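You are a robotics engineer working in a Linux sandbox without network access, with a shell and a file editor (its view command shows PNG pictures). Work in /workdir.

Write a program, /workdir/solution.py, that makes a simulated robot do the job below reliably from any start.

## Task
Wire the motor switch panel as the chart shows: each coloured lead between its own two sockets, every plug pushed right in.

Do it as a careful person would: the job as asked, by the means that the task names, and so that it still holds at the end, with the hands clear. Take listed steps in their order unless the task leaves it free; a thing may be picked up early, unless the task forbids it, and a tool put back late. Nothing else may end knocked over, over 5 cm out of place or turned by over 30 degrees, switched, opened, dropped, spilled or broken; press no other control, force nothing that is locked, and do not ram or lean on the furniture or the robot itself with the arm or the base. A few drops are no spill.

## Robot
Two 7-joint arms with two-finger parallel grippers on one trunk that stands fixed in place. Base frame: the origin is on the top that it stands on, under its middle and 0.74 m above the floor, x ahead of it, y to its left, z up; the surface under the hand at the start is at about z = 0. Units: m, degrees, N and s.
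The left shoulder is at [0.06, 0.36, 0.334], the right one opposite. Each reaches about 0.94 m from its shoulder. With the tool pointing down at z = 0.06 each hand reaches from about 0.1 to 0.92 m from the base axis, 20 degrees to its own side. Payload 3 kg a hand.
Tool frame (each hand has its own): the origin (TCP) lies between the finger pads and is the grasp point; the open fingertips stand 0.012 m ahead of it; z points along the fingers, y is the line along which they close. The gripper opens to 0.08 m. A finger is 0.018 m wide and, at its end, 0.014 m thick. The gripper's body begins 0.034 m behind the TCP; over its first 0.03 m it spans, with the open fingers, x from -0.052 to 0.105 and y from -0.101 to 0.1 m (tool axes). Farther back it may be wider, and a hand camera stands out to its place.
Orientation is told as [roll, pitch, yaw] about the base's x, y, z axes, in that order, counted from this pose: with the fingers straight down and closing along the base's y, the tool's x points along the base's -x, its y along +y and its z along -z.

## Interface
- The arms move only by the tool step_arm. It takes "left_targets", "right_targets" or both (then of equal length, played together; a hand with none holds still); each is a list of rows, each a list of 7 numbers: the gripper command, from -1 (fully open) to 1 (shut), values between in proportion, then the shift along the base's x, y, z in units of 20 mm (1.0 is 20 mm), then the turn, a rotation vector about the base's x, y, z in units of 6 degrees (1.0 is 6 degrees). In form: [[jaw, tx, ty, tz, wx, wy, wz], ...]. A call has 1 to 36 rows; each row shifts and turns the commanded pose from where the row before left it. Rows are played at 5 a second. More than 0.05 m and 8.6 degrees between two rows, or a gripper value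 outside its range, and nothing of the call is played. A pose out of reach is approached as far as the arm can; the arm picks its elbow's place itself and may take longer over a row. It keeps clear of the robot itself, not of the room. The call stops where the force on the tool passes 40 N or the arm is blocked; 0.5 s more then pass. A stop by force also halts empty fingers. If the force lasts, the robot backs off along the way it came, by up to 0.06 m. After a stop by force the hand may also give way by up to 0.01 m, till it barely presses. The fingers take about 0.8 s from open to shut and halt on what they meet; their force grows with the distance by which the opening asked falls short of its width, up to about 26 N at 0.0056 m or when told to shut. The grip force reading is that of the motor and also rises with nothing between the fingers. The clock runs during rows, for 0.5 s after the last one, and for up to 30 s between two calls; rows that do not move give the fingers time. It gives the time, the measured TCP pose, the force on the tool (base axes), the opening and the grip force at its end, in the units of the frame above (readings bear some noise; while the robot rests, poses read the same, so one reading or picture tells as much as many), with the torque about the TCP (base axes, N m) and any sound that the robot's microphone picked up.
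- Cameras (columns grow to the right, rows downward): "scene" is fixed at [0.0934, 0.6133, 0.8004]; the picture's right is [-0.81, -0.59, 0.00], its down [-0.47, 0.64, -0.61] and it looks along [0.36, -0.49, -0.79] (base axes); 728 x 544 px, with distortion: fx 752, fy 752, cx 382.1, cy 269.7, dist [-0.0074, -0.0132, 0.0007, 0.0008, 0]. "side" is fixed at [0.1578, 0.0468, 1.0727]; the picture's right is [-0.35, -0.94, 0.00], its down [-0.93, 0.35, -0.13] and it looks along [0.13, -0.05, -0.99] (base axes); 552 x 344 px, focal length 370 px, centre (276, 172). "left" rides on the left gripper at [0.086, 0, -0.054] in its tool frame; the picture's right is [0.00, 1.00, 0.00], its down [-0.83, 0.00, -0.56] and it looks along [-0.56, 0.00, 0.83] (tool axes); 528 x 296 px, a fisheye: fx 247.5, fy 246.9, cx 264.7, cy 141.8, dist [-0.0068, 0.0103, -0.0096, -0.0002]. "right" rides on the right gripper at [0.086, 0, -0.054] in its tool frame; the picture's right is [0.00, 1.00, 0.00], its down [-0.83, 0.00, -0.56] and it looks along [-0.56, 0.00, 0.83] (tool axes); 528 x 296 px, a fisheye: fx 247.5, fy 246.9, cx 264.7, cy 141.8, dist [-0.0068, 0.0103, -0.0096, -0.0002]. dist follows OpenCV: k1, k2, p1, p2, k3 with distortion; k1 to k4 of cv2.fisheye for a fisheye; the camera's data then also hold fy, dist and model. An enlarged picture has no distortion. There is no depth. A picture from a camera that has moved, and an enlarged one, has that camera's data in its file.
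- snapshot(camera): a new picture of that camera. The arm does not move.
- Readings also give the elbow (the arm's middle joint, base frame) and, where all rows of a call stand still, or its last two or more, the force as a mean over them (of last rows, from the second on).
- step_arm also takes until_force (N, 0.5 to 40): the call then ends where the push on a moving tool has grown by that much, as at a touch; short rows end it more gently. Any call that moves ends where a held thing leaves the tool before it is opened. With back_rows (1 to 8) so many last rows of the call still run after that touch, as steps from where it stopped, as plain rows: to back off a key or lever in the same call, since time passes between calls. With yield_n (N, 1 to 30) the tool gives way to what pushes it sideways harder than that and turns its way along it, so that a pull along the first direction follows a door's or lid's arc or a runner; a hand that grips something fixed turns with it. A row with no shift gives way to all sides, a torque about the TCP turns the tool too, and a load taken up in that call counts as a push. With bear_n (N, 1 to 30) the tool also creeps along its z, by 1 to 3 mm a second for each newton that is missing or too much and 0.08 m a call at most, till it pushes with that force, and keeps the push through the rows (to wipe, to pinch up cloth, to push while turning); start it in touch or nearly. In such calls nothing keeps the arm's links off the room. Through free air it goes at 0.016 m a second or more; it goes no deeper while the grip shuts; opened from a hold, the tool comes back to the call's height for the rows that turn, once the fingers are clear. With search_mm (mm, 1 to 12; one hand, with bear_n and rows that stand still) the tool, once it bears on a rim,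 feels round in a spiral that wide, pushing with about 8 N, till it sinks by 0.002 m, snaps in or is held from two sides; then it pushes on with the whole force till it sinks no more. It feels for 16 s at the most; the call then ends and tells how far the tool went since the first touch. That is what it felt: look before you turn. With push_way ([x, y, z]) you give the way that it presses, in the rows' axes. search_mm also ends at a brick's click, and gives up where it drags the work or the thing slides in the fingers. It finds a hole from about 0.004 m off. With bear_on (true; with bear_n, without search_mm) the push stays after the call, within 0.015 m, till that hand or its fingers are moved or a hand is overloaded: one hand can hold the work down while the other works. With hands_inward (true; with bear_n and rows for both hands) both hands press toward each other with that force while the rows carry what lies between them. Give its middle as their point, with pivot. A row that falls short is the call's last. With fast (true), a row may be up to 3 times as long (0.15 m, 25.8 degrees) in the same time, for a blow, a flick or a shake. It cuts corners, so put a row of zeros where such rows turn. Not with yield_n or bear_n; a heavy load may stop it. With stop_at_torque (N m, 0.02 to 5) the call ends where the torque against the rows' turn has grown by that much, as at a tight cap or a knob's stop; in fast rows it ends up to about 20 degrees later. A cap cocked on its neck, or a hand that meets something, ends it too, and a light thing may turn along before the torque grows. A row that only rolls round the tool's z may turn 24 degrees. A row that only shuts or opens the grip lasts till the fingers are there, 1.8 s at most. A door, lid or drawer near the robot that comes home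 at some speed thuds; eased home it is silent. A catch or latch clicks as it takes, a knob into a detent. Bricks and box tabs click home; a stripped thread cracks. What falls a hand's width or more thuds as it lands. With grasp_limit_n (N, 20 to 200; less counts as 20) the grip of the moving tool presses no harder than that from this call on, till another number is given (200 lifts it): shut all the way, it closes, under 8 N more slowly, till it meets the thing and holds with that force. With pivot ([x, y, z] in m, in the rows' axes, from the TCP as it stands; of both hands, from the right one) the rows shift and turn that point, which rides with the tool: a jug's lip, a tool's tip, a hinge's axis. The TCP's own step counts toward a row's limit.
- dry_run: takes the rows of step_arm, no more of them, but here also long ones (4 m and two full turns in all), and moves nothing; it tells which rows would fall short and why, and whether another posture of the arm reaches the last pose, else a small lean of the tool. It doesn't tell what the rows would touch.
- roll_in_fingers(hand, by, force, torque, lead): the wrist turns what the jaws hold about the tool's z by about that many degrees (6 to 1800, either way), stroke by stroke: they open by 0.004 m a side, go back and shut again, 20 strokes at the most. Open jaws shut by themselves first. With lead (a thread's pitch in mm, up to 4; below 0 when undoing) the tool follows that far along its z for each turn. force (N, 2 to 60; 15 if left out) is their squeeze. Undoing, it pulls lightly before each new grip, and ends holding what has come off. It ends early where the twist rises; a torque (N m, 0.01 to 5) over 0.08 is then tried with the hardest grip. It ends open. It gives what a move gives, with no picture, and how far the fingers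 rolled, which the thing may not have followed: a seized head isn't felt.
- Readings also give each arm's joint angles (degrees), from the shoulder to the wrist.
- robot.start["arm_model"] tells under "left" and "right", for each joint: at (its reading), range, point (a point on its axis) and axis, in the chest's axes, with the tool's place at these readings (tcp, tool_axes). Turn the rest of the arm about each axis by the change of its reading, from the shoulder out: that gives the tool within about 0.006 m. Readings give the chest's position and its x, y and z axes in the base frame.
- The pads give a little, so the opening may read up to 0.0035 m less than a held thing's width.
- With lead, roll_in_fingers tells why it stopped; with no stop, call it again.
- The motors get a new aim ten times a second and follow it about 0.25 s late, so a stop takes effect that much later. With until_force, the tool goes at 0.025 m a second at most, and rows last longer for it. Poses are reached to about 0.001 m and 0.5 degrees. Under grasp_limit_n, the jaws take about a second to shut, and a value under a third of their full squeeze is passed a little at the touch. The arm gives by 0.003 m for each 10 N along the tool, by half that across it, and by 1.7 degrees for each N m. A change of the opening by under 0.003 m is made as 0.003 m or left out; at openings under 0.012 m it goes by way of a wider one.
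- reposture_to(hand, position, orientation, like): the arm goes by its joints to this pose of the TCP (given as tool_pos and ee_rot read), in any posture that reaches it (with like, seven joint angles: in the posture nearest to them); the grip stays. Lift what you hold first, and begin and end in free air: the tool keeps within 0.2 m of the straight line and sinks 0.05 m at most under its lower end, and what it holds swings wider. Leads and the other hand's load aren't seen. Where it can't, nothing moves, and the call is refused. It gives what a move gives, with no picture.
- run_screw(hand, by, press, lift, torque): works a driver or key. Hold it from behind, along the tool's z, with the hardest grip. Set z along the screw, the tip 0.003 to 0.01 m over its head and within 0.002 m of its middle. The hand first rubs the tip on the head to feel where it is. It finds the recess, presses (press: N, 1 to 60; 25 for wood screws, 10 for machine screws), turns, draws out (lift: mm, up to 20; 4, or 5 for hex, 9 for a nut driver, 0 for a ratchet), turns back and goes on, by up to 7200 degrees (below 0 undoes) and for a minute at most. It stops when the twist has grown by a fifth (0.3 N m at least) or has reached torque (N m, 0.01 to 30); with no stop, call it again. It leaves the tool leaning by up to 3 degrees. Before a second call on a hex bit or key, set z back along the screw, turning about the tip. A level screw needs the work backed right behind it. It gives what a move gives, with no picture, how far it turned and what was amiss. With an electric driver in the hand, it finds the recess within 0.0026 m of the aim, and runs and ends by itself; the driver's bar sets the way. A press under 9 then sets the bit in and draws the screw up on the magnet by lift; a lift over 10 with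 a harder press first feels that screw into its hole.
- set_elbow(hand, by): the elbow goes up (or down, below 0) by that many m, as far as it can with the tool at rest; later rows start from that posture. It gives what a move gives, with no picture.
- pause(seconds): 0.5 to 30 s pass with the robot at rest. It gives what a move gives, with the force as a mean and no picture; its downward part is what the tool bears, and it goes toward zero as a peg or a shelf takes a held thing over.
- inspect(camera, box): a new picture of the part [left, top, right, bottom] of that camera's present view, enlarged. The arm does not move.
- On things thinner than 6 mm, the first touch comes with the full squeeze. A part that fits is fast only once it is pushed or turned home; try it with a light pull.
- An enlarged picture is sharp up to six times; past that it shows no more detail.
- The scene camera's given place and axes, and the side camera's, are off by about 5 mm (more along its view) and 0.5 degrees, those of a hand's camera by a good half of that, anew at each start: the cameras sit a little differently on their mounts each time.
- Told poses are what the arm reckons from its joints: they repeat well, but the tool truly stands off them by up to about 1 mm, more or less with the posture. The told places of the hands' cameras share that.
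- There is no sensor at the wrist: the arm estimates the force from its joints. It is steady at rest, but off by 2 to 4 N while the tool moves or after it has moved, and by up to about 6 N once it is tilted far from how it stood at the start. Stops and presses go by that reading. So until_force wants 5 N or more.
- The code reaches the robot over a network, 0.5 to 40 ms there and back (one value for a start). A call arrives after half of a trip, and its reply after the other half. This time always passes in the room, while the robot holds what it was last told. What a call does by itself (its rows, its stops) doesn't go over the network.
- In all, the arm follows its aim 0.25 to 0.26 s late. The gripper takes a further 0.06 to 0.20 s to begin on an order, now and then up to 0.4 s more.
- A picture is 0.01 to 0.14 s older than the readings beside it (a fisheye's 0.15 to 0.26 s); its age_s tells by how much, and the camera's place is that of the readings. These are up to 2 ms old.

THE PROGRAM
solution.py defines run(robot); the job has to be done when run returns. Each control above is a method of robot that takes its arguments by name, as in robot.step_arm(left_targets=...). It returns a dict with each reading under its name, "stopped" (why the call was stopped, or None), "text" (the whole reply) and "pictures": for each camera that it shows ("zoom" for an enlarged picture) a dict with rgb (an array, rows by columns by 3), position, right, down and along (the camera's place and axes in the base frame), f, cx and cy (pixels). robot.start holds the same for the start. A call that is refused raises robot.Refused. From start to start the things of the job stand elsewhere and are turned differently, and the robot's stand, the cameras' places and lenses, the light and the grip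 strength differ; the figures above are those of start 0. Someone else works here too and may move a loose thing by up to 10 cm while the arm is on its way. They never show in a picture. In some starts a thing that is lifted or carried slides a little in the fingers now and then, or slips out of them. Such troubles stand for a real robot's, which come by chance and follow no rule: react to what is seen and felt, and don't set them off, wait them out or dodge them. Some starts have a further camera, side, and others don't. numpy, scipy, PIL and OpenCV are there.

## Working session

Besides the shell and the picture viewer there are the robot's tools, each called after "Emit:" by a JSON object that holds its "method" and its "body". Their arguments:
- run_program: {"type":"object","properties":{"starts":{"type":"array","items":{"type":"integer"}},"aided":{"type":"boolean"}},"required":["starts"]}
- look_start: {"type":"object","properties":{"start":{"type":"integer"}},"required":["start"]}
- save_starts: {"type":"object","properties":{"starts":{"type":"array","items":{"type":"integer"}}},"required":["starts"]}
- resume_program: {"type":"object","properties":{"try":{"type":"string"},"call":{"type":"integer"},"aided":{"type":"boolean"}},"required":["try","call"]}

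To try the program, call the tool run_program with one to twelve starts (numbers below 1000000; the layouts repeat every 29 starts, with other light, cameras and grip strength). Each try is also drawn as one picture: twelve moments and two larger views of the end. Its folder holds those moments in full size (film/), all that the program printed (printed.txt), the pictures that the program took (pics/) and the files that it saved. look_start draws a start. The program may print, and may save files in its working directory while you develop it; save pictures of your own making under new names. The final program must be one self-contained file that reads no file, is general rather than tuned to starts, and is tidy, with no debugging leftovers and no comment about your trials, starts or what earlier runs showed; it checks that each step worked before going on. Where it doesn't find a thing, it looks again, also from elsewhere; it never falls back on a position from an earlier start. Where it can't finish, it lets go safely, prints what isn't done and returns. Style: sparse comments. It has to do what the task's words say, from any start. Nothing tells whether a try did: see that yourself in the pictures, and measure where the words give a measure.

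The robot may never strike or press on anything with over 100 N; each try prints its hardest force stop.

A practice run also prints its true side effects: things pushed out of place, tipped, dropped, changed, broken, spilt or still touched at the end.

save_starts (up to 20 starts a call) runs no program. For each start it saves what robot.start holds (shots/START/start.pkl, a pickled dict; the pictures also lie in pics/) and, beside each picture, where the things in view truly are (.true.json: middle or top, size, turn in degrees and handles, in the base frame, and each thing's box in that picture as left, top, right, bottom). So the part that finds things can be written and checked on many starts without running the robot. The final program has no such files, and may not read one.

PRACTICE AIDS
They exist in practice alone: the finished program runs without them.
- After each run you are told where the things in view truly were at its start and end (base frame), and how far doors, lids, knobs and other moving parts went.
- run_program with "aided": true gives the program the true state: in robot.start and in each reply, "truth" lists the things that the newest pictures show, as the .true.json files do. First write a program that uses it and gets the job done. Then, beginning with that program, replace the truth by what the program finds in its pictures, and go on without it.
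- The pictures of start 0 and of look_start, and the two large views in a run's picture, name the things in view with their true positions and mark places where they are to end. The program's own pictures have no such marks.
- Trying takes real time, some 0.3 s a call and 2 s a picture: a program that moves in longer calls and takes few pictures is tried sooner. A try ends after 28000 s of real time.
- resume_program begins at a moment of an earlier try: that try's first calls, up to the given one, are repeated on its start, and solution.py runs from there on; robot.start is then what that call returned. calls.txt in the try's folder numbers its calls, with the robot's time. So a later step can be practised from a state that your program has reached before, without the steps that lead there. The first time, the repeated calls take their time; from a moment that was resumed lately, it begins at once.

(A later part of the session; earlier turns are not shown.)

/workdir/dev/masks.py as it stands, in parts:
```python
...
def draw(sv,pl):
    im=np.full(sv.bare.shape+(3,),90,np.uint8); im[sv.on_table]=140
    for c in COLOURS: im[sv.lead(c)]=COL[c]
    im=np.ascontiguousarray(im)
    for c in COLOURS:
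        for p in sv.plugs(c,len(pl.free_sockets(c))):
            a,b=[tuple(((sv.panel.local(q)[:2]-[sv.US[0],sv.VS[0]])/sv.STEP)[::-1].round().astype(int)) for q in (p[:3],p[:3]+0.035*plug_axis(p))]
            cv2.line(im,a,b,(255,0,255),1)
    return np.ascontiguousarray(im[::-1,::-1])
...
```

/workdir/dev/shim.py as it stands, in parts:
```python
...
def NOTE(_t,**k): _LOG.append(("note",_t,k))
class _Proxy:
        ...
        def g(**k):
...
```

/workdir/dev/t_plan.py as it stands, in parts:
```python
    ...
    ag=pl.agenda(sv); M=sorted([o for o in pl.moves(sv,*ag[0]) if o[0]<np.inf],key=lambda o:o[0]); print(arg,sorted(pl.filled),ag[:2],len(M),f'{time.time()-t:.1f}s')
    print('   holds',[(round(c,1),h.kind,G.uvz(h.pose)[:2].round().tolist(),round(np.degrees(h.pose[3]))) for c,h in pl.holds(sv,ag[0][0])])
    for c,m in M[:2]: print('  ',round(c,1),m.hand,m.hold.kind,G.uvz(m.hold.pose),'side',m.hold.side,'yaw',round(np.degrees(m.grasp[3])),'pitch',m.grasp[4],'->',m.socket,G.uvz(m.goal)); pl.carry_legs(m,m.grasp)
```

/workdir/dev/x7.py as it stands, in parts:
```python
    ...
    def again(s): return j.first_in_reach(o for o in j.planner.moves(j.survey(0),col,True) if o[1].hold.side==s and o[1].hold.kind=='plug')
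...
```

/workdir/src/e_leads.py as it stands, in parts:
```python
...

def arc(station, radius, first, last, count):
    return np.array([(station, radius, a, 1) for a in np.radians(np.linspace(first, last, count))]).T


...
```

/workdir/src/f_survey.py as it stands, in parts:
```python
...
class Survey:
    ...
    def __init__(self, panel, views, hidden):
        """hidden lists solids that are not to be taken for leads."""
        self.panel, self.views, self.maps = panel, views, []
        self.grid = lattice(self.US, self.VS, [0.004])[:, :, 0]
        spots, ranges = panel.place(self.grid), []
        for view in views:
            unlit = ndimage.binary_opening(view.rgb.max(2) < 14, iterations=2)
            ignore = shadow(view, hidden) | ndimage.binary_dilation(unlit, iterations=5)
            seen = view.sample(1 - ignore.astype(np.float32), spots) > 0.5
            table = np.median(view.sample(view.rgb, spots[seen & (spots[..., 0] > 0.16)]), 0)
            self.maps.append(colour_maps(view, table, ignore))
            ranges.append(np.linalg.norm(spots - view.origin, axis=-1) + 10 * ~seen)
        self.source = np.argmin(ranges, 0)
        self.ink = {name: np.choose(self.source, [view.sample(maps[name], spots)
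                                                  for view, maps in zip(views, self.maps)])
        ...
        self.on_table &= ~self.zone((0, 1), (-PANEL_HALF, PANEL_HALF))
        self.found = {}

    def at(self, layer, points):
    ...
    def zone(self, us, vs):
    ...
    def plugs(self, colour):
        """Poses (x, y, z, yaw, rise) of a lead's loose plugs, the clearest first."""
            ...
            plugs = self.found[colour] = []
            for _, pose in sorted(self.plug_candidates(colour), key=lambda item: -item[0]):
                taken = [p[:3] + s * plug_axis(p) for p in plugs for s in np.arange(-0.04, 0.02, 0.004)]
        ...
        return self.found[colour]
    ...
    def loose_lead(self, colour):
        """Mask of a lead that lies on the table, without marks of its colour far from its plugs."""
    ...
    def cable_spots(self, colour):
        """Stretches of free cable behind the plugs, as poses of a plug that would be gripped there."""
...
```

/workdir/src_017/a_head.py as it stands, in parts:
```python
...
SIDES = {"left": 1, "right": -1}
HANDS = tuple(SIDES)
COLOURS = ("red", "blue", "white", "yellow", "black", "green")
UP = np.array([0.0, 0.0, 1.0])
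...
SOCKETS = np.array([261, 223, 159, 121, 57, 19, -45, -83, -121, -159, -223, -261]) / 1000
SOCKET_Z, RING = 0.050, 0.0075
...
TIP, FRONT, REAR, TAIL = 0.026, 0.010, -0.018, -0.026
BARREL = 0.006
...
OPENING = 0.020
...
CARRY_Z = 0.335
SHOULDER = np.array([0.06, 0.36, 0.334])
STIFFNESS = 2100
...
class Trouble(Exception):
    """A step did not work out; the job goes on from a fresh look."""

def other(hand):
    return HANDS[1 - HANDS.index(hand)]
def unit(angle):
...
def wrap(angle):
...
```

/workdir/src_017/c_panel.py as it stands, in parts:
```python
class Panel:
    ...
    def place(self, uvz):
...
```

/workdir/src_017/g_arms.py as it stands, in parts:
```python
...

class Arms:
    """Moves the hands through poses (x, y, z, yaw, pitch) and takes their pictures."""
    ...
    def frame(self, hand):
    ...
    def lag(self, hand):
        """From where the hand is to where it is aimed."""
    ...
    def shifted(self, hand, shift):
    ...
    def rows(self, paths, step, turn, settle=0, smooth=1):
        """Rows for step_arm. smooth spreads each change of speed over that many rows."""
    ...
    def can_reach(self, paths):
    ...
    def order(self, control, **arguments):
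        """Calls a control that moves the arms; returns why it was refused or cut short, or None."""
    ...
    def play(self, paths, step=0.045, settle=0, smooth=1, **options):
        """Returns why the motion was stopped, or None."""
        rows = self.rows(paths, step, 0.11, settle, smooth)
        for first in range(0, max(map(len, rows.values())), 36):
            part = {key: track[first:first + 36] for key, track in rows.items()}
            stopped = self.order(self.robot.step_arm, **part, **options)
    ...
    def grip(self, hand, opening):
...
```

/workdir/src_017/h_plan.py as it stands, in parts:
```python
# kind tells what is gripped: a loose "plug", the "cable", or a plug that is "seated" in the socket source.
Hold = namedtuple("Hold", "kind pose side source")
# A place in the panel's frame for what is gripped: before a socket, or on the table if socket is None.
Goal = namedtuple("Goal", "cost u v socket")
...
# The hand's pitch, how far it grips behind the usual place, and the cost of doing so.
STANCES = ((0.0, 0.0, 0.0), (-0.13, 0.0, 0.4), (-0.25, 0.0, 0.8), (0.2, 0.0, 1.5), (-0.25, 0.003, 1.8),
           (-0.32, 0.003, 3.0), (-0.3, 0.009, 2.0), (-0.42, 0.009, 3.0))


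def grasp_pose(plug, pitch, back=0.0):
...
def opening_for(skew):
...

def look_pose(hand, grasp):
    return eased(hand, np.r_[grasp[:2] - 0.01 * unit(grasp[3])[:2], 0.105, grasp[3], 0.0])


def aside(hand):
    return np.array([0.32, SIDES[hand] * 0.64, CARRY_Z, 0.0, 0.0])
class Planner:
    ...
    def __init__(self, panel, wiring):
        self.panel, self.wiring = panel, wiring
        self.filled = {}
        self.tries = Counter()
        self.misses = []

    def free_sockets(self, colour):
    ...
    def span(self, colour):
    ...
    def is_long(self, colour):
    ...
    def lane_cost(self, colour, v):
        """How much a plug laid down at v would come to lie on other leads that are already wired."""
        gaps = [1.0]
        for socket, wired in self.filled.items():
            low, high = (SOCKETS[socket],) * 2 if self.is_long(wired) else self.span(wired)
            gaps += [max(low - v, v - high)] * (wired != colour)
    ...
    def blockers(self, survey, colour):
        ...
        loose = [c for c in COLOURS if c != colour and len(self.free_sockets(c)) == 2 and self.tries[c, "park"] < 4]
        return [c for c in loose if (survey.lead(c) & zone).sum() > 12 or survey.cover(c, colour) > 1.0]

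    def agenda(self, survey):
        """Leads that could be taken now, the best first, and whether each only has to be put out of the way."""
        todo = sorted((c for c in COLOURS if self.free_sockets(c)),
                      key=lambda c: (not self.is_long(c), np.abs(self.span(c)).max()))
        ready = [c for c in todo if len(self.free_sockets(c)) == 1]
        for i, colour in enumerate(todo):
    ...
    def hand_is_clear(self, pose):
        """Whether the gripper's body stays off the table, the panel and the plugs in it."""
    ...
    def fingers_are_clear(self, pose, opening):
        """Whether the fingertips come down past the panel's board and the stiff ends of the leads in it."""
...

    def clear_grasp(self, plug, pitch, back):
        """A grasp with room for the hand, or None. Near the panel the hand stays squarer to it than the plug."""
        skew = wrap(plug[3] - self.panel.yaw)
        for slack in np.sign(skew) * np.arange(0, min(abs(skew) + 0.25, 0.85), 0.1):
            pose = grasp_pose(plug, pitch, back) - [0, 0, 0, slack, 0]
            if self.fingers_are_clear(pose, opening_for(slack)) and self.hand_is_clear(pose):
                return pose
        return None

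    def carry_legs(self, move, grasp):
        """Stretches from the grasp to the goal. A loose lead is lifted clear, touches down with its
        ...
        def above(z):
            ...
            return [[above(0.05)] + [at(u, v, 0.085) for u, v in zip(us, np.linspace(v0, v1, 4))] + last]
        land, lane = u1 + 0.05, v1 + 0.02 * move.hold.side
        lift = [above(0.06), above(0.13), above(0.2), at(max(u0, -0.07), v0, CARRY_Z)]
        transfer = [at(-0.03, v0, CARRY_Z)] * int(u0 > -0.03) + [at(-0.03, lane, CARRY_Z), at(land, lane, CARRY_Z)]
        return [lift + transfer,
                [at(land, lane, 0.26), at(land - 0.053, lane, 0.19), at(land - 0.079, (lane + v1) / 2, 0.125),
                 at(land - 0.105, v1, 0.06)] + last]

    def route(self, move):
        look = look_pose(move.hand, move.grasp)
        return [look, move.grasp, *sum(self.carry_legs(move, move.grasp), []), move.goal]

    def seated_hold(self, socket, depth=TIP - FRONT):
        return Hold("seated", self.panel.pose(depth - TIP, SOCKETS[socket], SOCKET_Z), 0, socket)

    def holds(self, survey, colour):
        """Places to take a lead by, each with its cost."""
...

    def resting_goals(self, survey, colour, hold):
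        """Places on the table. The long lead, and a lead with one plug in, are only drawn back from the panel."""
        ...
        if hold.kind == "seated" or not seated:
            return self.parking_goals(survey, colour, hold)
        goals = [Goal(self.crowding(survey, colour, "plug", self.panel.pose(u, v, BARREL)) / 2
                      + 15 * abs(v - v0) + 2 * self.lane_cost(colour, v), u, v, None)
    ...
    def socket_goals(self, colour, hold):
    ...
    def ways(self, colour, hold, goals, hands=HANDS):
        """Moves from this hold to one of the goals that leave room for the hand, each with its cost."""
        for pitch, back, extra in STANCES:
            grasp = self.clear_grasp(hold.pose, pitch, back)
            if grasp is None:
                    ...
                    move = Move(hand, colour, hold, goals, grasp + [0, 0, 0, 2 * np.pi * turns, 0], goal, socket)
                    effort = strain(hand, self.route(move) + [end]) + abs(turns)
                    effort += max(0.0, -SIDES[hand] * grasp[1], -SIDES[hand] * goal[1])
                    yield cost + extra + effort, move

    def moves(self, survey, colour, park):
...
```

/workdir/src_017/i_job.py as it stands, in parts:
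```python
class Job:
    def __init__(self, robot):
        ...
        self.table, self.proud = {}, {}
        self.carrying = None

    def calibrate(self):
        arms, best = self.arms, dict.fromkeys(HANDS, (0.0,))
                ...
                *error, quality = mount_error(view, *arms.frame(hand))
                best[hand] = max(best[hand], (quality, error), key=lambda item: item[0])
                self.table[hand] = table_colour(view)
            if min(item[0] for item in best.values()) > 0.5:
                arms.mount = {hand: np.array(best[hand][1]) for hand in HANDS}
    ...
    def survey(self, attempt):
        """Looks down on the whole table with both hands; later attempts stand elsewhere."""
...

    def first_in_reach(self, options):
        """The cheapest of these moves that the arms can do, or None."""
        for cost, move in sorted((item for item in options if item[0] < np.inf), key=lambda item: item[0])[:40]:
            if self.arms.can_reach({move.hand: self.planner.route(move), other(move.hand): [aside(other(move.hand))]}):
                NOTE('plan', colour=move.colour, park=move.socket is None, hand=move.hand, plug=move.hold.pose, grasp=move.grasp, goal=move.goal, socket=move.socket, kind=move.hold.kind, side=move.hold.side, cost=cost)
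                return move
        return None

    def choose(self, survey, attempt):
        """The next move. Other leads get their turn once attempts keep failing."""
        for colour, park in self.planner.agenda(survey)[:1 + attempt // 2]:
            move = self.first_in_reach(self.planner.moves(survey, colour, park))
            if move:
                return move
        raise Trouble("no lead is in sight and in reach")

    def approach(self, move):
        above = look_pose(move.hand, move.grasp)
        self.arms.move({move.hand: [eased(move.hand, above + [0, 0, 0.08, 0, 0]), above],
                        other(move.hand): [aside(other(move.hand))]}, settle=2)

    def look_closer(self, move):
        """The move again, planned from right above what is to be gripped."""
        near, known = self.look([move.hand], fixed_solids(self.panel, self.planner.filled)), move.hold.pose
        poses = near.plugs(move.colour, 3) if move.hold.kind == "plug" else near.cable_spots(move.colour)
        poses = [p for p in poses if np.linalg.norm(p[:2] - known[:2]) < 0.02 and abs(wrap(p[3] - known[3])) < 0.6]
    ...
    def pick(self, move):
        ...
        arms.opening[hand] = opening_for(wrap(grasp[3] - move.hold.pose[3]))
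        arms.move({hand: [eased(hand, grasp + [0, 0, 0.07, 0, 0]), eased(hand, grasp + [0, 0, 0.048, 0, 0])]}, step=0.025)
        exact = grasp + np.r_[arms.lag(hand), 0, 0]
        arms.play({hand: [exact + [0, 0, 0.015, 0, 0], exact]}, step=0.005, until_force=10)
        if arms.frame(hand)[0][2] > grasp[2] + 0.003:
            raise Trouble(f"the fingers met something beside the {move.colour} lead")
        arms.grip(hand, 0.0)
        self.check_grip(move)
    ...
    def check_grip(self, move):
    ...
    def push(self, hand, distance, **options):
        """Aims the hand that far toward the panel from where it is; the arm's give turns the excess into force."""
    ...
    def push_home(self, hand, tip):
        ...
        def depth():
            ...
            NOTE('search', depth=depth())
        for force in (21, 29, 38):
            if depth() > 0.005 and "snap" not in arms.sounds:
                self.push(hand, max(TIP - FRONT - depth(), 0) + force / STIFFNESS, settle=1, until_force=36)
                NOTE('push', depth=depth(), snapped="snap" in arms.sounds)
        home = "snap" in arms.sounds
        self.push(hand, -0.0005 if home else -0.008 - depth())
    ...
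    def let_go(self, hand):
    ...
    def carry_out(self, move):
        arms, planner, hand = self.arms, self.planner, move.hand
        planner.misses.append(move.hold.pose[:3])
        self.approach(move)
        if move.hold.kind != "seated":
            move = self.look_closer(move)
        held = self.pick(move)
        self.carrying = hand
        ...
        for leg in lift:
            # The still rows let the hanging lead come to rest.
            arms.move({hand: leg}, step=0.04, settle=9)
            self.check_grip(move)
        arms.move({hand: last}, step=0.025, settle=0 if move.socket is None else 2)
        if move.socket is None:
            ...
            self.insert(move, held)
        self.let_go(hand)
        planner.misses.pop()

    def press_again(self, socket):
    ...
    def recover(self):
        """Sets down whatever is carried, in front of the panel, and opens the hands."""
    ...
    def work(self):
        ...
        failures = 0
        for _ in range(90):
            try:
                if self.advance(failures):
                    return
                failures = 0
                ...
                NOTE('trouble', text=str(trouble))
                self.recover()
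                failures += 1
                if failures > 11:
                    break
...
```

```bash
cd /workdir; python3 - <<'E'
def sub(f,a,b,n=1):
    s=open(f).read(); assert s.count(a)==n,(f,a,s.count(a)); open(f,'w').write(s.replace(a,b))
f='src/g_arms.py'
s=open(f).read()
s=s[s.index('class Arms:'):]
s='''def wrist_spans(hand, poses):
    """Distances of the wrist from the arm's own shoulder, and from the other shoulder's axis."""
    yaw, pitch = poses[..., 3], poses[..., 4]
    tool = -np.stack([np.sin(pitch) * np.cos(yaw), np.sin(pitch) * np.sin(yaw), np.cos(pitch)], -1)
    own, far = (poses[..., :3] - 0.207 * tool - SHOULDER * [1, side * SIDES[hand], 1] for side in (1, -1))
    return (np.hypot((own * tool).sum(-1), np.linalg.norm(np.cross(own, tool), axis=-1) - 0.088),
            np.linalg.norm(far[..., :2], axis=-1))


def strain(hand, path):
    """Zero in the middle of the arm's reach, 3 at its limits, infinite past them."""
    poses = np.linspace(path[:-1], path[1:], 5)
    spans, gaps = wrist_spans(hand, poses)
    excess = max(0.0, (0.28 - spans.min()) / 0.055, (spans.max() - 0.65) / 0.05, (0.245 - gaps.min()) / 0.04)
    twist = np.maximum(0.42 - spans, 0) * (3 + 14 * np.maximum(np.abs(poses[..., 3]) - 0.5, 0))
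    return 2 * excess ** 2 + twist.max() if excess < 1.25 else np.inf


def eased(hand, pose):
    """The pose, leant just enough to be well within the arm's reach."""
    leant = pose + np.outer(np.outer(np.arange(0, 0.56, 0.05), [1, -1]), [0, 0, 0, 0, 1])
    leant = leant[np.abs(leant[:, 4]) <= max(0.36, abs(pose[4]))]
    spans, gaps = wrist_spans(hand, leant)
    return leant[np.argmin(np.maximum(np.abs(spans - 0.47), 0.22) + np.maximum(0.24 - gaps, 0))]


'''+s
open(f,'w').write(s)

f='src/h_plan.py'
sub(f,'''# kind tells what is gripped: a loose "plug", the "cable", or a plug that is "seated" in the socket source.
Hold = namedtuple("Hold", "kind pose side source")''','''# kind tells what is gripped: a loose "plug", the "cable", or a plug that is "seated" in the socket source.
# The rest of the lead lies to that side of it. The fingers come down run_in behind it and slide up to it.
Hold = namedtuple("Hold", "kind pose side source run_in", defaults=(0, None, 0.0))''')
sub(f,'''STANCES = ((0.0, 0.0, 0.0), (-0.13, 0.0, 0.4), (-0.25, 0.0, 0.8), (0.2, 0.0, 1.5), (-0.25, 0.003, 1.8),
           (-0.32, 0.003, 3.0), (-0.3, 0.009, 2.0), (-0.42, 0.009, 3.0))
''','''STANCES = ((0.0, 0.0, 0.0), (-0.13, 0.0, 0.4), (-0.25, 0.0, 0.8), (-0.25, 0.003, 1.8), (-0.32, 0.003, 3.0),
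           (-0.3, 0.009, 2.0), (-0.42, 0.009, 3.0), (0.2, 0.0, 1.5), (0.38, 0.0, 2.5), (0.55, 0.0, 4.0))

# How a hanging lead is laid down: the hand's places (u, v toward the lead's side, z) from the goal's foot.
LAY_DOWN = ((0.05, 0.025, 0.23), (0.0, 0.0, 0.17), (-0.033, -0.007, 0.115), (-0.058, 0.0, 0.06))
''')
sub(f,'''def look_pose(hand, grasp):
    return eased(hand, np.r_[grasp[:2] - 0.01 * unit(grasp[3])[:2], 0.105, grasp[3], 0.0])
''','''def approach_path(move):
    """Down to where the hand's camera looks closely at what is to be gripped."""
    x, y, _ = move.grasp[:3] - 0.01 * unit(move.grasp[3])
    return [eased(move.hand, np.array([x, y, z, move.grasp[3], max(move.grasp[4], 0)])) for z in (0.185, 0.105)]


def landing(hold, grasp):
    return grasp - np.r_[hold.run_in * unit(hold.pose[3]), 0, 0]
''')
sub(f,'''        self.filled = {}
        self.tries = Counter()
        self.misses = []
''','''        self.order = sorted(COLOURS, key=lambda c: (not self.is_long(c), np.abs(self.span(c)).max()))
        self.filled = {}
        self.tries = Counter()
        self.misses = []
        # A cable keeps a kink behind the plug that it hung from, and lies down best if that one is taken again.
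        self.hung_by = {}
''')
sub(f,'''        """How much a plug laid down at v would come to lie on other leads that are already wired."""
        gaps = [1.0]
        for socket, wired in self.filled.items():
''','''        """How much a plug laid down at v would come to lie on other leads that are wired by then."""
        earlier = {socket: c for c in self.order[:self.order.index(colour)] for socket in self.wiring[c]}
        gaps = [1.0]
        for socket, wired in {**earlier, **self.filled}.items():
''')
sub(f,"(survey.lead(c) & zone).sum() > 12","(survey.loose_lead(c) & zone).sum() > 12")
sub(f,'''        todo = sorted((c for c in COLOURS if self.free_sockets(c)),
                      key=lambda c: (not self.is_long(c), np.abs(self.span(c)).max()))
''','''        todo = [c for c in self.order if self.free_sockets(c)]
''')
sub(f,'''    def clear_grasp(self, plug, pitch, back):
        """A grasp with room for the hand, or None. Near the panel the hand stays squarer to it than the plug."""
        skew = wrap(plug[3] - self.panel.yaw)
        for slack in np.sign(skew) * np.arange(0, min(abs(skew) + 0.25, 0.85), 0.1):
            pose = grasp_pose(plug, pitch, back) - [0, 0, 0, slack, 0]
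            if self.fingers_are_clear(pose, opening_for(slack)) and self.hand_is_clear(pose):
                return pose
        return None
''','''    def clear_grasp(self, hold, pitch, back):
        """A grasp with room for the hand, or None. Near the panel the hand stays squarer to it than the plug."""
        skew = wrap(hold.pose[3] - self.panel.yaw)
        for slack in np.sign(skew) * np.arange(0, min(abs(skew) + 0.25, 0.85), 0.1):
            grasp = grasp_pose(hold.pose, pitch, back) - [0, 0, 0, slack, 0]
            if all(self.fingers_are_clear(pose, opening_for(slack)) and self.hand_is_clear(pose)
                   for pose in (grasp, landing(hold, grasp))):
                return grasp
        return None
''')
sub(f,'''        land, lane = u1 + 0.05, v1 + 0.02 * move.hold.side
        lift = [above(0.06), above(0.13), above(0.2), at(max(u0, -0.07), v0, CARRY_Z)]
        transfer = [at(-0.03, v0, CARRY_Z)] * int(u0 > -0.03) + [at(-0.03, lane, CARRY_Z), at(land, lane, CARRY_Z)]
        return [lift + transfer,
                [at(land, lane, 0.26), at(land - 0.053, lane, 0.19), at(land - 0.079, (lane + v1) / 2, 0.125),
                 at(land - 0.105, v1, 0.06)] + last]

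    def route(self, move):
        look = look_pose(move.hand, move.grasp)
        return [look, move.grasp, *sum(self.carry_legs(move, move.grasp), []), move.goal]
''','''        lay_down = [(u1 + u, v1 + v * move.hold.side, z) for u, v, z in LAY_DOWN]
        land, lane, _ = lay_down[0]
        lift = [above(0.06), above(0.13), above(0.2), at(max(u0, -0.07), v0, CARRY_Z)]
        transfer = [at(-0.03, v0, CARRY_Z)] * int(u0 > -0.03) + [at(-0.03, lane, CARRY_Z), at(land, lane, CARRY_Z)]
        return [lift + transfer, [at(*place) for place in lay_down] + last]

    def route(self, move):
        """The poses up to the grasp, and those after it."""
        return ([*approach_path(move), landing(move.hold, move.grasp), move.grasp],
                [*sum(self.carry_legs(move, move.grasp), []), move.goal])
''')
s=open(f).read()
a=s.index('    def holds(self'); b=s.index('    def resting_goals')
s=s[:a]+'''    def plug_holds(self, survey, colour, plug):
        """Straight down on a plug, or, where it is hemmed in, down behind it."""
        def crowding(run_in):
            return self.crowding(survey, colour, "plug", plug - np.r_[run_in * unit(plug[3]), 0, 0])

        run_in = min((0.02, 0.035, 0.05), key=lambda length: crowding(length) + 30 * length)
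        return [(crowding(0), Hold("plug", plug)),
                (3 + 0.3 * crowding(0) + crowding(run_in), Hold("plug", plug, run_in=run_in))]

    def holds(self, survey, colour):
        """Places to take a lead by, each with its cost."""
        free = self.free_sockets(colour)
        found = [hold for plug in survey.plugs(colour)[:len(free)] for hold in self.plug_holds(survey, colour, plug)]
        if len(free) == 2 or self.is_long(colour):
            spots = [(9 + 2 * self.tries[colour, "cable"] + self.crowding(survey, colour, "cable", pose),
                      Hold("cable", pose)) for pose in survey.cable_spots(colour)]
            found += sorted(spots, key=first)[:4]
        else:
            found += [(14, self.seated_hold(socket)) for socket in self.wiring[colour] if socket in self.filled]
        lead = self.panel.place(survey.grid[survey.loose_lead(colour)])
        for cost, hold in found:
            across = np.clip((lead - hold.pose[:3]) @ unit(hold.pose[3] + np.pi / 2), -0.04, 0.04).sum()
            side = self.hung_by.get(colour, 1) if hold.kind == "seated" else 1 if across > 0 else -1
            cost += 2 * (len(free) == 2 and side == -self.hung_by.get(colour, 0))
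            yield cost, hold._replace(pose=np.r_[hold.pose[:3], wrap(hold.pose[3]), 0], side=side)

    def wiring_cost(self, colour, side, hand):
        """Cost of plugging a lead in with that hand, if it lay handy."""
        hold = Hold("plug", self.panel.pose(-0.07, self.span(colour).mean(), BARREL), side)
        return min(map(first, self.ways(colour, hold, self.socket_goals(colour, hold), [hand])), default=np.inf)

    def parking_goals(self, survey, colour, side):
        """Free places beside the panel for a whole lead, from where it can be wired later."""
        free = np.maximum(survey.bare, ndimage.binary_dilation(survey.loose_lead(colour), iterations=3))
        wiring = {hand: min(self.wiring_cost(colour, s, hand) + 2 * (s != side) for s in (-1, 1)) for hand in HANDS}
        goals, efforts = [], []
        for u, v, sign in product((-0.1, -0.04, 0.02, 0.08), np.arange(0.38, 0.66, 0.03), (-1, 1)):
            vs = (sign * v - side * 0.045, sign * v + side * 0.1)
            if 0.36 < np.abs(vs).min() and np.abs(vs).max() < survey.VS[-1]:
                litter = 1 - free[survey.zone((u - 0.18, u + 0.04), vs)].mean()
                path = [self.panel.pose(u - 0.04, sign * v, z) for z in (BARREL, 0.2)]
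                efforts.append({hand: strain(hand, path) for hand in HANDS})
                later = min(min(wiring[hand] + efforts[-1][hand] for hand in HANDS), 12)
                goals.append(Goal(300 * litter + 2 * abs(u + 0.04) + later, u, sign * v, None))
        best = {goals[i] for hand, sign in product(HANDS, (-1, 1))
                for i in np.argsort([g.cost + e[hand] + 99 * (sign * g.v < 0) for g, e in zip(goals, efforts)])[:2]
                if goals[i].cost + efforts[i][hand] < 30}
        return sorted(best)

'''+s[b:]
open(f,'w').write(s)
sub(f,'''            return self.parking_goals(survey, colour, hold)
''','''            if (colour, hold.side) not in survey.parking:
                survey.parking[colour, hold.side] = self.parking_goals(survey, colour, hold.side)
            return [goal._replace(cost=goal.cost + abs(goal.v - v0)) for goal in survey.parking[colour, hold.side]]
''')
sub(f,"grasp = self.clear_grasp(hold.pose, pitch, back)","grasp = self.clear_grasp(hold, pitch, back)")
sub(f,'''                    effort = strain(hand, self.route(move) + [end]) + abs(turns)
                    effort += max(0.0, -SIDES[hand] * grasp[1], -SIDES[hand] * goal[1])
                    yield cost + extra + effort, move
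''','''                    effort = strain(hand, sum(self.route(move), []) + [end]) + abs(turns)
                    effort += max(0.0, -SIDES[hand] * grasp[1], -SIDES[hand] * goal[1])
                    yield cost + extra + effort + sum(likeness(move, miss) for miss in self.misses), move
''')
sub(f,'''def aside(hand):''','''def likeness(move, miss):
    """Cost of repeating parts of a move that went wrong."""
    same_hand = move.hand == miss.hand
    cost = 1.5 * (same_hand and move.socket is not None and move.socket == miss.socket)
    if np.linalg.norm(move.hold.pose[:3] - miss.hold.pose[:3]) < 0.01:
        cost += 1.5 + same_hand * (1 + (move.grasp[4] == miss.grasp[4])) + 3 * (move.hold.run_in == miss.hold.run_in)
    return cost


def aside(hand):''')
sub(f,'''        return Hold("seated", self.panel.pose(depth - TIP, SOCKETS[socket], SOCKET_Z), 0, socket)''','''        return Hold("seated", self.panel.pose(depth - TIP, SOCKETS[socket], SOCKET_Z), source=socket)''')
sub('src/f_survey.py',"        self.found = {}\n","        self.found, self.parking = {}, {}\n")
sub('src/f_survey.py',"key=lambda item: -item[0]):","key=first, reverse=True):")
sub('src/a_head.py','''def other(hand):''','''def first(pair):
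    return pair[0]


def other(hand):''')
sub('src/e_leads.py','''def arc(station, radius, first, last, count):
    return np.array([(station, radius, a, 1) for a in np.radians(np.linspace(first, last, count))]).T''','''def arc(station, radius, start, stop, count):
    return np.array([(station, radius, a, 1) for a in np.radians(np.linspace(start, stop, count))]).T''')
sub('src/g_arms.py','''        for first in range(0, max(map(len, rows.values())), 36):
            part = {key: track[first:first + 36] for key, track in rows.items()}''','''        for start in range(0, max(map(len, rows.values())), 36):
            part = {key: track[start:start + 36] for key, track in rows.items()}''')

f='src/i_job.py'
sub(f,"        self.carrying = None\n\n    def calibrate","        self.move, self.carrying = None, None\n\n    def calibrate")
sub(f,"(quality, error), key=lambda item: item[0])","(quality, error), key=first)")
sub(f,"min(item[0] for item in best.values()) > 0.5","min(map(first, best.values())) > 0.5")
s=open(f).read()
a=s.index('    def first_in_reach'); b=s.index('    def choose')
s=s[:a]+'''    def first_in_reach(self, options):
        """The cheapest of these moves that the arms can do, or None."""
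        graspable, refusals = {}, 0
        for cost, move in sorted((option for option in options if option[0] < np.inf), key=first):
            to_grasp, to_goal = self.planner.route(move)
            idle, key = {other(move.hand): [aside(other(move.hand))]}, (move.hand, *to_grasp[-2])
            if graspable.get(key) is False:
                continue
            if self.arms.can_reach({move.hand: to_grasp + to_goal, **idle}):
                NOTE('plan', colour=move.colour, park=move.socket is None, hand=move.hand, plug=move.hold.pose, grasp=move.grasp, goal=move.goal, socket=move.socket, kind=move.hold.kind, side=move.hold.side, cost=cost, run_in=move.hold.run_in)
                return move
            if key not in graspable:
                graspable[key] = self.arms.can_reach({move.hand: to_grasp + to_goal[:4], **idle})
            refusals += 1
            if refusals > 100:
                break
        return None

'''+s[b:]
open(f,'w').write(s)
sub(f,'''        above = look_pose(move.hand, move.grasp)
        self.arms.move({move.hand: [eased(move.hand, above + [0, 0, 0.08, 0, 0]), above],
                        other(move.hand): [aside(other(move.hand))]}, settle=2)
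''','''        self.move = move
        self.arms.move({move.hand: approach_path(move), other(move.hand): [aside(other(move.hand))]}, settle=2)
''')
sub(f,"near.plugs(move.colour, 3)","near.plugs(move.colour)")
sub(f,'''        arms.move({hand: [eased(hand, grasp + [0, 0, 0.07, 0, 0]), eased(hand, grasp + [0, 0, 0.048, 0, 0])]}, step=0.025)
        exact = grasp + np.r_[arms.lag(hand), 0, 0]
        arms.play({hand: [exact + [0, 0, 0.015, 0, 0], exact]}, step=0.005, until_force=10)
        if arms.frame(hand)[0][2] > grasp[2] + 0.003:
            raise Trouble(f"the fingers met something beside the {move.colour} lead")
''','''        down = landing(move.hold, grasp)
        arms.move({hand: [eased(hand, down + [0, 0, z, 0, 0]) for z in (0.07, 0.048)]}, step=0.025)
        down += np.r_[arms.lag(hand), 0, 0]
        arms.play({hand: [down + [0, 0, 0.015, 0, 0], down]}, step=0.005, until_force=10)
        if move.hold.run_in and arms.frame(hand)[0][2] < grasp[2] + 0.003:
            slide = move.hold.run_in * unit(move.hold.pose[3]) + 0.001 * UP
            arms.play({hand: [arms.shifted(hand, 0.001 * UP), arms.shifted(hand, slide)]}, step=0.005, until_force=10)
        miss = arms.frame(hand)[0] - grasp[:3]
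        if miss[2] > 0.003 or np.linalg.norm(miss[:2]) > 0.005:
            raise Trouble(f"the fingers met something beside the {move.colour} lead")
''')
sub(f,'''        for force in (21, 29, 38):
            if depth() > 0.005 and "snap" not in arms.sounds:
                self.push(hand, max(TIP - FRONT - depth(), 0) + force / STIFFNESS, settle=1, until_force=36)
                NOTE('push', depth=depth(), snapped="snap" in arms.sounds)
''','''        for force in (21, 25, 34):
            if depth() < 0.005 or "snap" in arms.sounds:
                break
            if force == 25 and depth() > 0.008:
                # A plug that is askew in the grip jams; let go, it lines up with its socket.
                self.push(hand, -0.0005)
                arms.grip(hand, OPENING)
                arms.grip(hand, 0.0)
            self.push(hand, max(TIP - FRONT - depth(), 0) + force / STIFFNESS, settle=1, until_force=33)
            NOTE('push', depth=depth(), snapped="snap" in arms.sounds)
''')
sub(f,'''        planner.misses.append(move.hold.pose[:3])
        self.approach(move)
        if move.hold.kind != "seated":
            move = self.look_closer(move)
''','''        self.approach(move)
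        if move.hold.kind != "seated":
            move = self.move = self.look_closer(move)
''')
sub(f,'''            # The still rows let the hanging lead come to rest.
            arms.move({hand: leg}, step=0.04, settle=9)
            self.check_grip(move)
''','''            if move.hold.kind == "plug":
                planner.hung_by[move.colour] = move.hold.side
            # Gentle changes of speed and the still rows keep the hanging lead from swinging.
            arms.move({hand: leg}, step=0.04, settle=10, smooth=5)
            self.check_grip(move)
''')
sub(f,'''        self.let_go(hand)
        planner.misses.pop()
''','''        self.let_go(hand)
''')
sub(f,'''        for _ in range(90):
            try:
''','''        for _ in range(90):
            self.move = None
            try:
''')
sub(f,'''                self.recover()
                failures += 1
''','''                self.planner.misses += [self.move] if self.move else []
                self.recover()
                failures += 1
''')
E
sed -i 's/sv.plugs(c,len(pl.free_sockets(c)))/sv.plugs(c)[:len(pl.free_sockets(c))]/' dev/masks.py
sed -i 's/round(np.degrees(h.pose\[3\]))) for c,h/round(np.degrees(h.pose[3])),h.side,h.run_in) for c,h/' dev/t_plan.py
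time python3 dev/t_plan.py 017_start27:0 017_start27:1 017_start26:1 017_start8:0 017_start4:0
```

```text
017_start27:0 [] [('yellow', True), ('green', True)] 91 3.2s
   holds [(np.float32(0.0), 'plug', [-76.0, 278.0], -1, -1, 0.0), (np.float32(3.0), 'plug', [-76.0, 278.0], -1, -1, 0.02), (np.float32(0.0), 'plug', [-76.0, 232.0], -2, 1, 0.0), (np.float32(3.0), 'plug', [-76.0, 232.0], -2, 1, 0.02), (np.float32(9.0), 'cable', [-109.0, 232.0], 0, 1, 0.0), (np.float32(9.0), 'cable', [-107.0, 280.0], 0, -1, 0.0), (np.float32(9.0), 'cable', [-125.0, 232.0], 0, 1, 0.0), (np.float32(9.0), 'cable', [-145.0, 232.0], 0, 1, 0.0)]
   2.3 right plug [-76.3 231.7   6. ] side 1 yaw -2 pitch 0.0 -> None [  71.  -620.    14.2]
   2.3 right plug [-76.3 231.7   6. ] side 1 yaw -2 pitch 0.0 -> None [  71.  -590.    14.2]
017_start27:1 [] [('green', True), ('blue', False)] 97 2.5s
   holds [(np.float32(3.4), 'plug', [-76.0, 190.0], 11, -1, 0.0), (np.float32(4.3), 'plug', [-76.0, 190.0], 11, -1, 0.02), (np.float32(2.7), 'plug', [-75.0, 161.0], 20, 1, 0.0), (np.float32(3.8), 'plug', [-75.0, 161.0], 20, 1, 0.02)]
   9.5 right plug [-76.  190.3   6. ] side -1 yaw 11 pitch 0.0 -> None [  11.  -410.    14.2]
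   10.4 right plug [-76.  190.3   6. ] side -1 yaw 11 pitch 0.0 -> None [  11.  -410.    14.2]
017_start26:1 [] [('green', True), ('yellow', True)] 112 3.1s
   holds [(np.float32(19.2), 'plug', [-140.0, 135.0], -16, 1, 0.0), (np.float32(8.8), 'plug', [-140.0, 135.0], -16, 1, 0.05), (np.float32(15.6), 'plug', [-136.0, 152.0], -30, -1, 0.0), (np.float32(7.9), 'plug', [-136.0, 152.0], -30, -1, 0.035), (np.float32(9.9), 'cable', [-158.0, 166.0], -30, -1, 0.0), (np.float32(15.5), 'cable', [-196.0, 190.0], -30, -1, 0.0), (np.float32(15.5), 'cable', [-182.0, 182.0], -30, -1, 0.0)]
   13.6 right plug [-135.7  151.7    6. ] side -1 yaw -30 pitch 0.0 -> None [ -49.  -440.    14.2]
   14.0 right plug [-135.7  151.7    6. ] side -1 yaw -30 pitch 0.2 -> None [ -47.3 -440.    15.6]
017_start8:0 [] [('yellow', True), ('green', True)] 260 3.1s
   holds [(np.float32(0.0), 'plug', [-145.0, 176.0], 4, 1, 0.0), (np.float32(3.0), 'plug', [-145.0, 176.0], 4, 1, 0.02), (np.float32(0.0), 'plug', [-146.0, 220.0], 2, -1, 0.0), (np.float32(3.0), 'plug', [-146.0, 220.0], 2, -1, 0.02), (np.float32(9.0), 'cable', [-213.0, 218.0], 0, -1, 0.0), (np.float32(9.0), 'cable', [-197.0, 218.0], 0, -1, 0.0), (np.float32(9.0), 'cable', [-173.0, 174.0], 0, 1, 0.0), (np.float32(9.0), 'cable', [-179.0, 218.0], 0, -1, 0.0)]
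   1.8 right plug [-145.  176.    6.] side 1 yaw 4 pitch 0.0 -> None [  71.  -620.    14.2]
   1.8 right plug [-145.  176.    6.] side 1 yaw 4 pitch 0.0 -> None [  71.  -590.    14.2]
017_start4:0 [] [('red', True), ('yellow', True)] 312 3.4s
   holds [(np.float32(0.3), 'plug', [-148.0, -86.0], 6, 1, 0.0), (np.float32(7.3), 'plug', [-148.0, -86.0], 6, 1, 0.02), (np.float32(0.0), 'plug', [-150.0, -40.0], 5, -1, 0.0), (np.float32(3.0), 'plug', [-150.0, -40.0], 5, -1, 0.02), (np.float32(9.0), 'cable', [-213.0, -44.0], 0, -1, 0.0), (np.float32(9.0), 'cable', [-211.0, -92.0], 10, 1, 0.0), (np.float32(9.0), 'cable', [-229.0, -96.0], 0, 1, 0.0), (np.float32(9.0), 'cable', [-239.0, -44.0], 10, -1, 0.0)]
   4.1 right plug [-148.3  -86.3    6. ] side 1 yaw 6 pitch 0.0 -> None [  71.  -620.    14.2]
   4.2 right plug [-148.3  -86.3    6. ] side 1 yaw 6 pitch 0.0 -> None [  71.  -590.    14.2]
real	0m19.350s
user	0m19.035s
sys	0m0.355s
```

```bash
cd /workdir; wc -l src/*.py; cat dev/build.sh; cat src/a_head.py src/b_calib.py
```

```text
  107 src/a_head.py
   30 src/b_calib.py
   87 src/c_panel.py
   45 src/d_chart.py
  159 src/e_leads.py
  149 src/f_survey.py
  148 src/g_arms.py
  279 src/h_plan.py
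  358 src/i_job.py
 1362 total
#!/bin/bash
cd /workdir; cat src/*.py dev/shim.py $@ > solution.py; python3 -c "import ast;ast.parse(open('solution.py').read())" && wc -l solution.py
"""Wires the motor switch panel: reads the chart, then plugs in one lead after another."""
from collections import Counter, namedtuple
from itertools import combinations, product

import cv2
import numpy as np
from scipy import ndimage
from scipy.spatial.transform import Rotation

SIDES = {"left": 1, "right": -1}
HANDS = tuple(SIDES)
COLOURS = ("red", "blue", "white", "yellow", "black", "green")
UP = np.array([0.0, 0.0, 1.0])

# Sockets from left to right, measured along the panel from its middle.
SOCKETS = np.array([261, 223, 159, 121, 57, 19, -45, -83, -121, -159, -223, -261]) / 1000
SOCKET_Z, RING = 0.050, 0.0075
PANEL_HALF = 0.315
PANEL_DEPTH = 0.11

# A plug along its axis, from its middle: pin tip, barrel front and rear, end of the cone.
TIP, FRONT, REAR, TAIL = 0.026, 0.010, -0.018, -0.026
BARREL = 0.006
LEG_GAP = 0.066

OPENING = 0.020
GRIP_AT, GRIP_Z = -0.009, 0.0132
CARRY_Z = 0.335
SHOULDER = np.array([0.06, 0.36, 0.334])
STIFFNESS = 2100
EASY_POSTURE = [0, -20, 0, 145, 0, 75, 0]
STANDOFF = 0.010
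HELD_BOX = [200, 206, 328, 286]


class Trouble(Exception):
    """A step did not work out; the job goes on from a fresh look."""


def first(pair):
    return pair[0]


def other(hand):
    return HANDS[1 - HANDS.index(hand)]


def unit(angle):
    return np.array([np.cos(angle), np.sin(angle), 0.0])


def wrap(angle):
    return (angle + np.pi) % (2 * np.pi) - np.pi


def attitude(yaw=0.0, pitch=0.0, roll=0.0):
    """Tool axes as columns. A pitch below zero points the fingers forward."""
    return Rotation.from_euler("xyz", [roll, pitch, yaw]).as_matrix() @ np.diag([-1.0, 1.0, -1.0])


def lattice(*axes):
    return np.stack(np.meshgrid(*axes, indexing="ij"), -1)


def search(score, centre, span, steps, rounds=3):
    """Coarse-to-fine grid search for the best score; returns the parameters and that score."""
    centre, span, steps = np.array(centre, float), np.array(span, float), np.array(steps)
    for _ in range(rounds):
        grid = lattice(*[np.linspace(c - s, c + s, n) for c, s, n in zip(centre, span, steps)])
        grid = grid.reshape(-1, len(centre))
        values = np.concatenate([score(grid[i:i + 2000]) for i in range(0, len(grid), 2000)])
        centre = grid[values.argmax()]
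        span = 2 * span / np.maximum(steps - 1, 1)
        steps = np.minimum(steps, 7)
    return centre, values.max()


class View:
    """A picture with its camera."""

    def __init__(self, picture, shift=0.0, turn=(0.0, 0.0, 0.0)):
        self.rgb = picture["rgb"].astype(np.float32)
        self.origin = np.array(picture["position"], float) + shift
        self.axes = Rotation.from_rotvec(turn).apply([picture["right"], picture["down"], picture["along"]])
        self.focal = np.array([picture["f"], picture.get("fy", picture["f"])], float)
        self.centre = np.array([picture["cx"], picture["cy"]], float)
        self.fisheye = picture["dist"] if picture.get("model") == "fisheye" else None

    def project(self, points):
        q = ((points - self.origin) @ self.axes.T).astype(np.float32)
        if self.fisheye is None:
            scale = 1 / np.maximum(q[..., 2], 1e-4)
        else:
            radius = np.hypot(q[..., 0], q[..., 1]) + 1e-9
            angle = np.minimum(np.arctan2(radius, q[..., 2]), 1.3)
            scale = angle * (1 + angle ** 2 * np.polyval(self.fisheye[::-1], angle ** 2)) / radius
        return q[..., :2] * scale[..., None] * self.focal + self.centre

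    def sample(self, image, points, outside=0.0):
        """Values of an image of this view at points in space."""
        uv = self.project(points).astype(np.float32)
        flat = uv.reshape(-1, 2)
        padded = np.resize(flat, (len(flat) // 1000 + 1, 1000, 2))
        values = cv2.remap(image, padded, None, cv2.INTER_LINEAR, borderValue=(outside,) * 4)
        return values.reshape(-1, *image.shape[2:])[:len(flat)].reshape(*uv.shape[:-1], *image.shape[2:])


def mount_error(view, position, axes):
    """Shift and turn of the camera on its mount (tool axes), from the edges of the fully open fingers."""
    # Edges in mm (outward from the pad, along the tool), with the brighter side on their left.
    edges = [((9.1, -4), (9.1, 8), 8), ((0.4, -13), (6.3, -7), 8), ((14.1, 8), (14.1, -4), 3),
             ((17, -19.5), (9, -7), -3), ((25.5, -20.1), (16, -6.2), -3),
             ((7.5, 9.9), (0, 9.9), 3), ((10, 9.9), (13.3, 9.9), 2)]
    marks = []
    for a, b, count in edges:
        along = np.subtract(b, a)
        normal = np.sign(count) * np.array([along[1], -along[0]]) / np.linalg.norm(along)
        marks += [[p + 0.6 * normal, p - 0.6 * normal] for p in np.linspace(a, b, abs(count))]
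    marks = np.array(marks) / 1000
    points = np.concatenate([np.stack([np.full(marks.shape[:2], 0.009), side * (0.04 + marks[..., 0]),
                                       marks[..., 1]], -1) for side in (-1, 1)])
    grey = cv2.GaussianBlur(view.rgb.mean(2), (0, 0), 0.8)
    grey /= np.median(grey)

    eye, along = (view.origin - position) @ axes, view.axes[2] @ axes

    def contrast(errors):
        rays = points - eye - errors[:, None, None, :3]
        rays -= errors[:, 3, None, None, None] * np.cross(along, rays)
        level = view.sample(grey, view.origin + rays @ axes.T)
        return np.tanh(2 * (level[..., 0] - level[..., 1])).mean(1)

    error, _ = search(contrast, [0, 0, 0, 0], [0.012, 0.012, 0.012, 0], [25, 25, 25, 1], rounds=1)
    error, quality = search(contrast, error, [0.0015, 0.0015, 0.0015, 0.018], [7, 7, 7, 9])
    return error[:3], error[3] * along, quality
```

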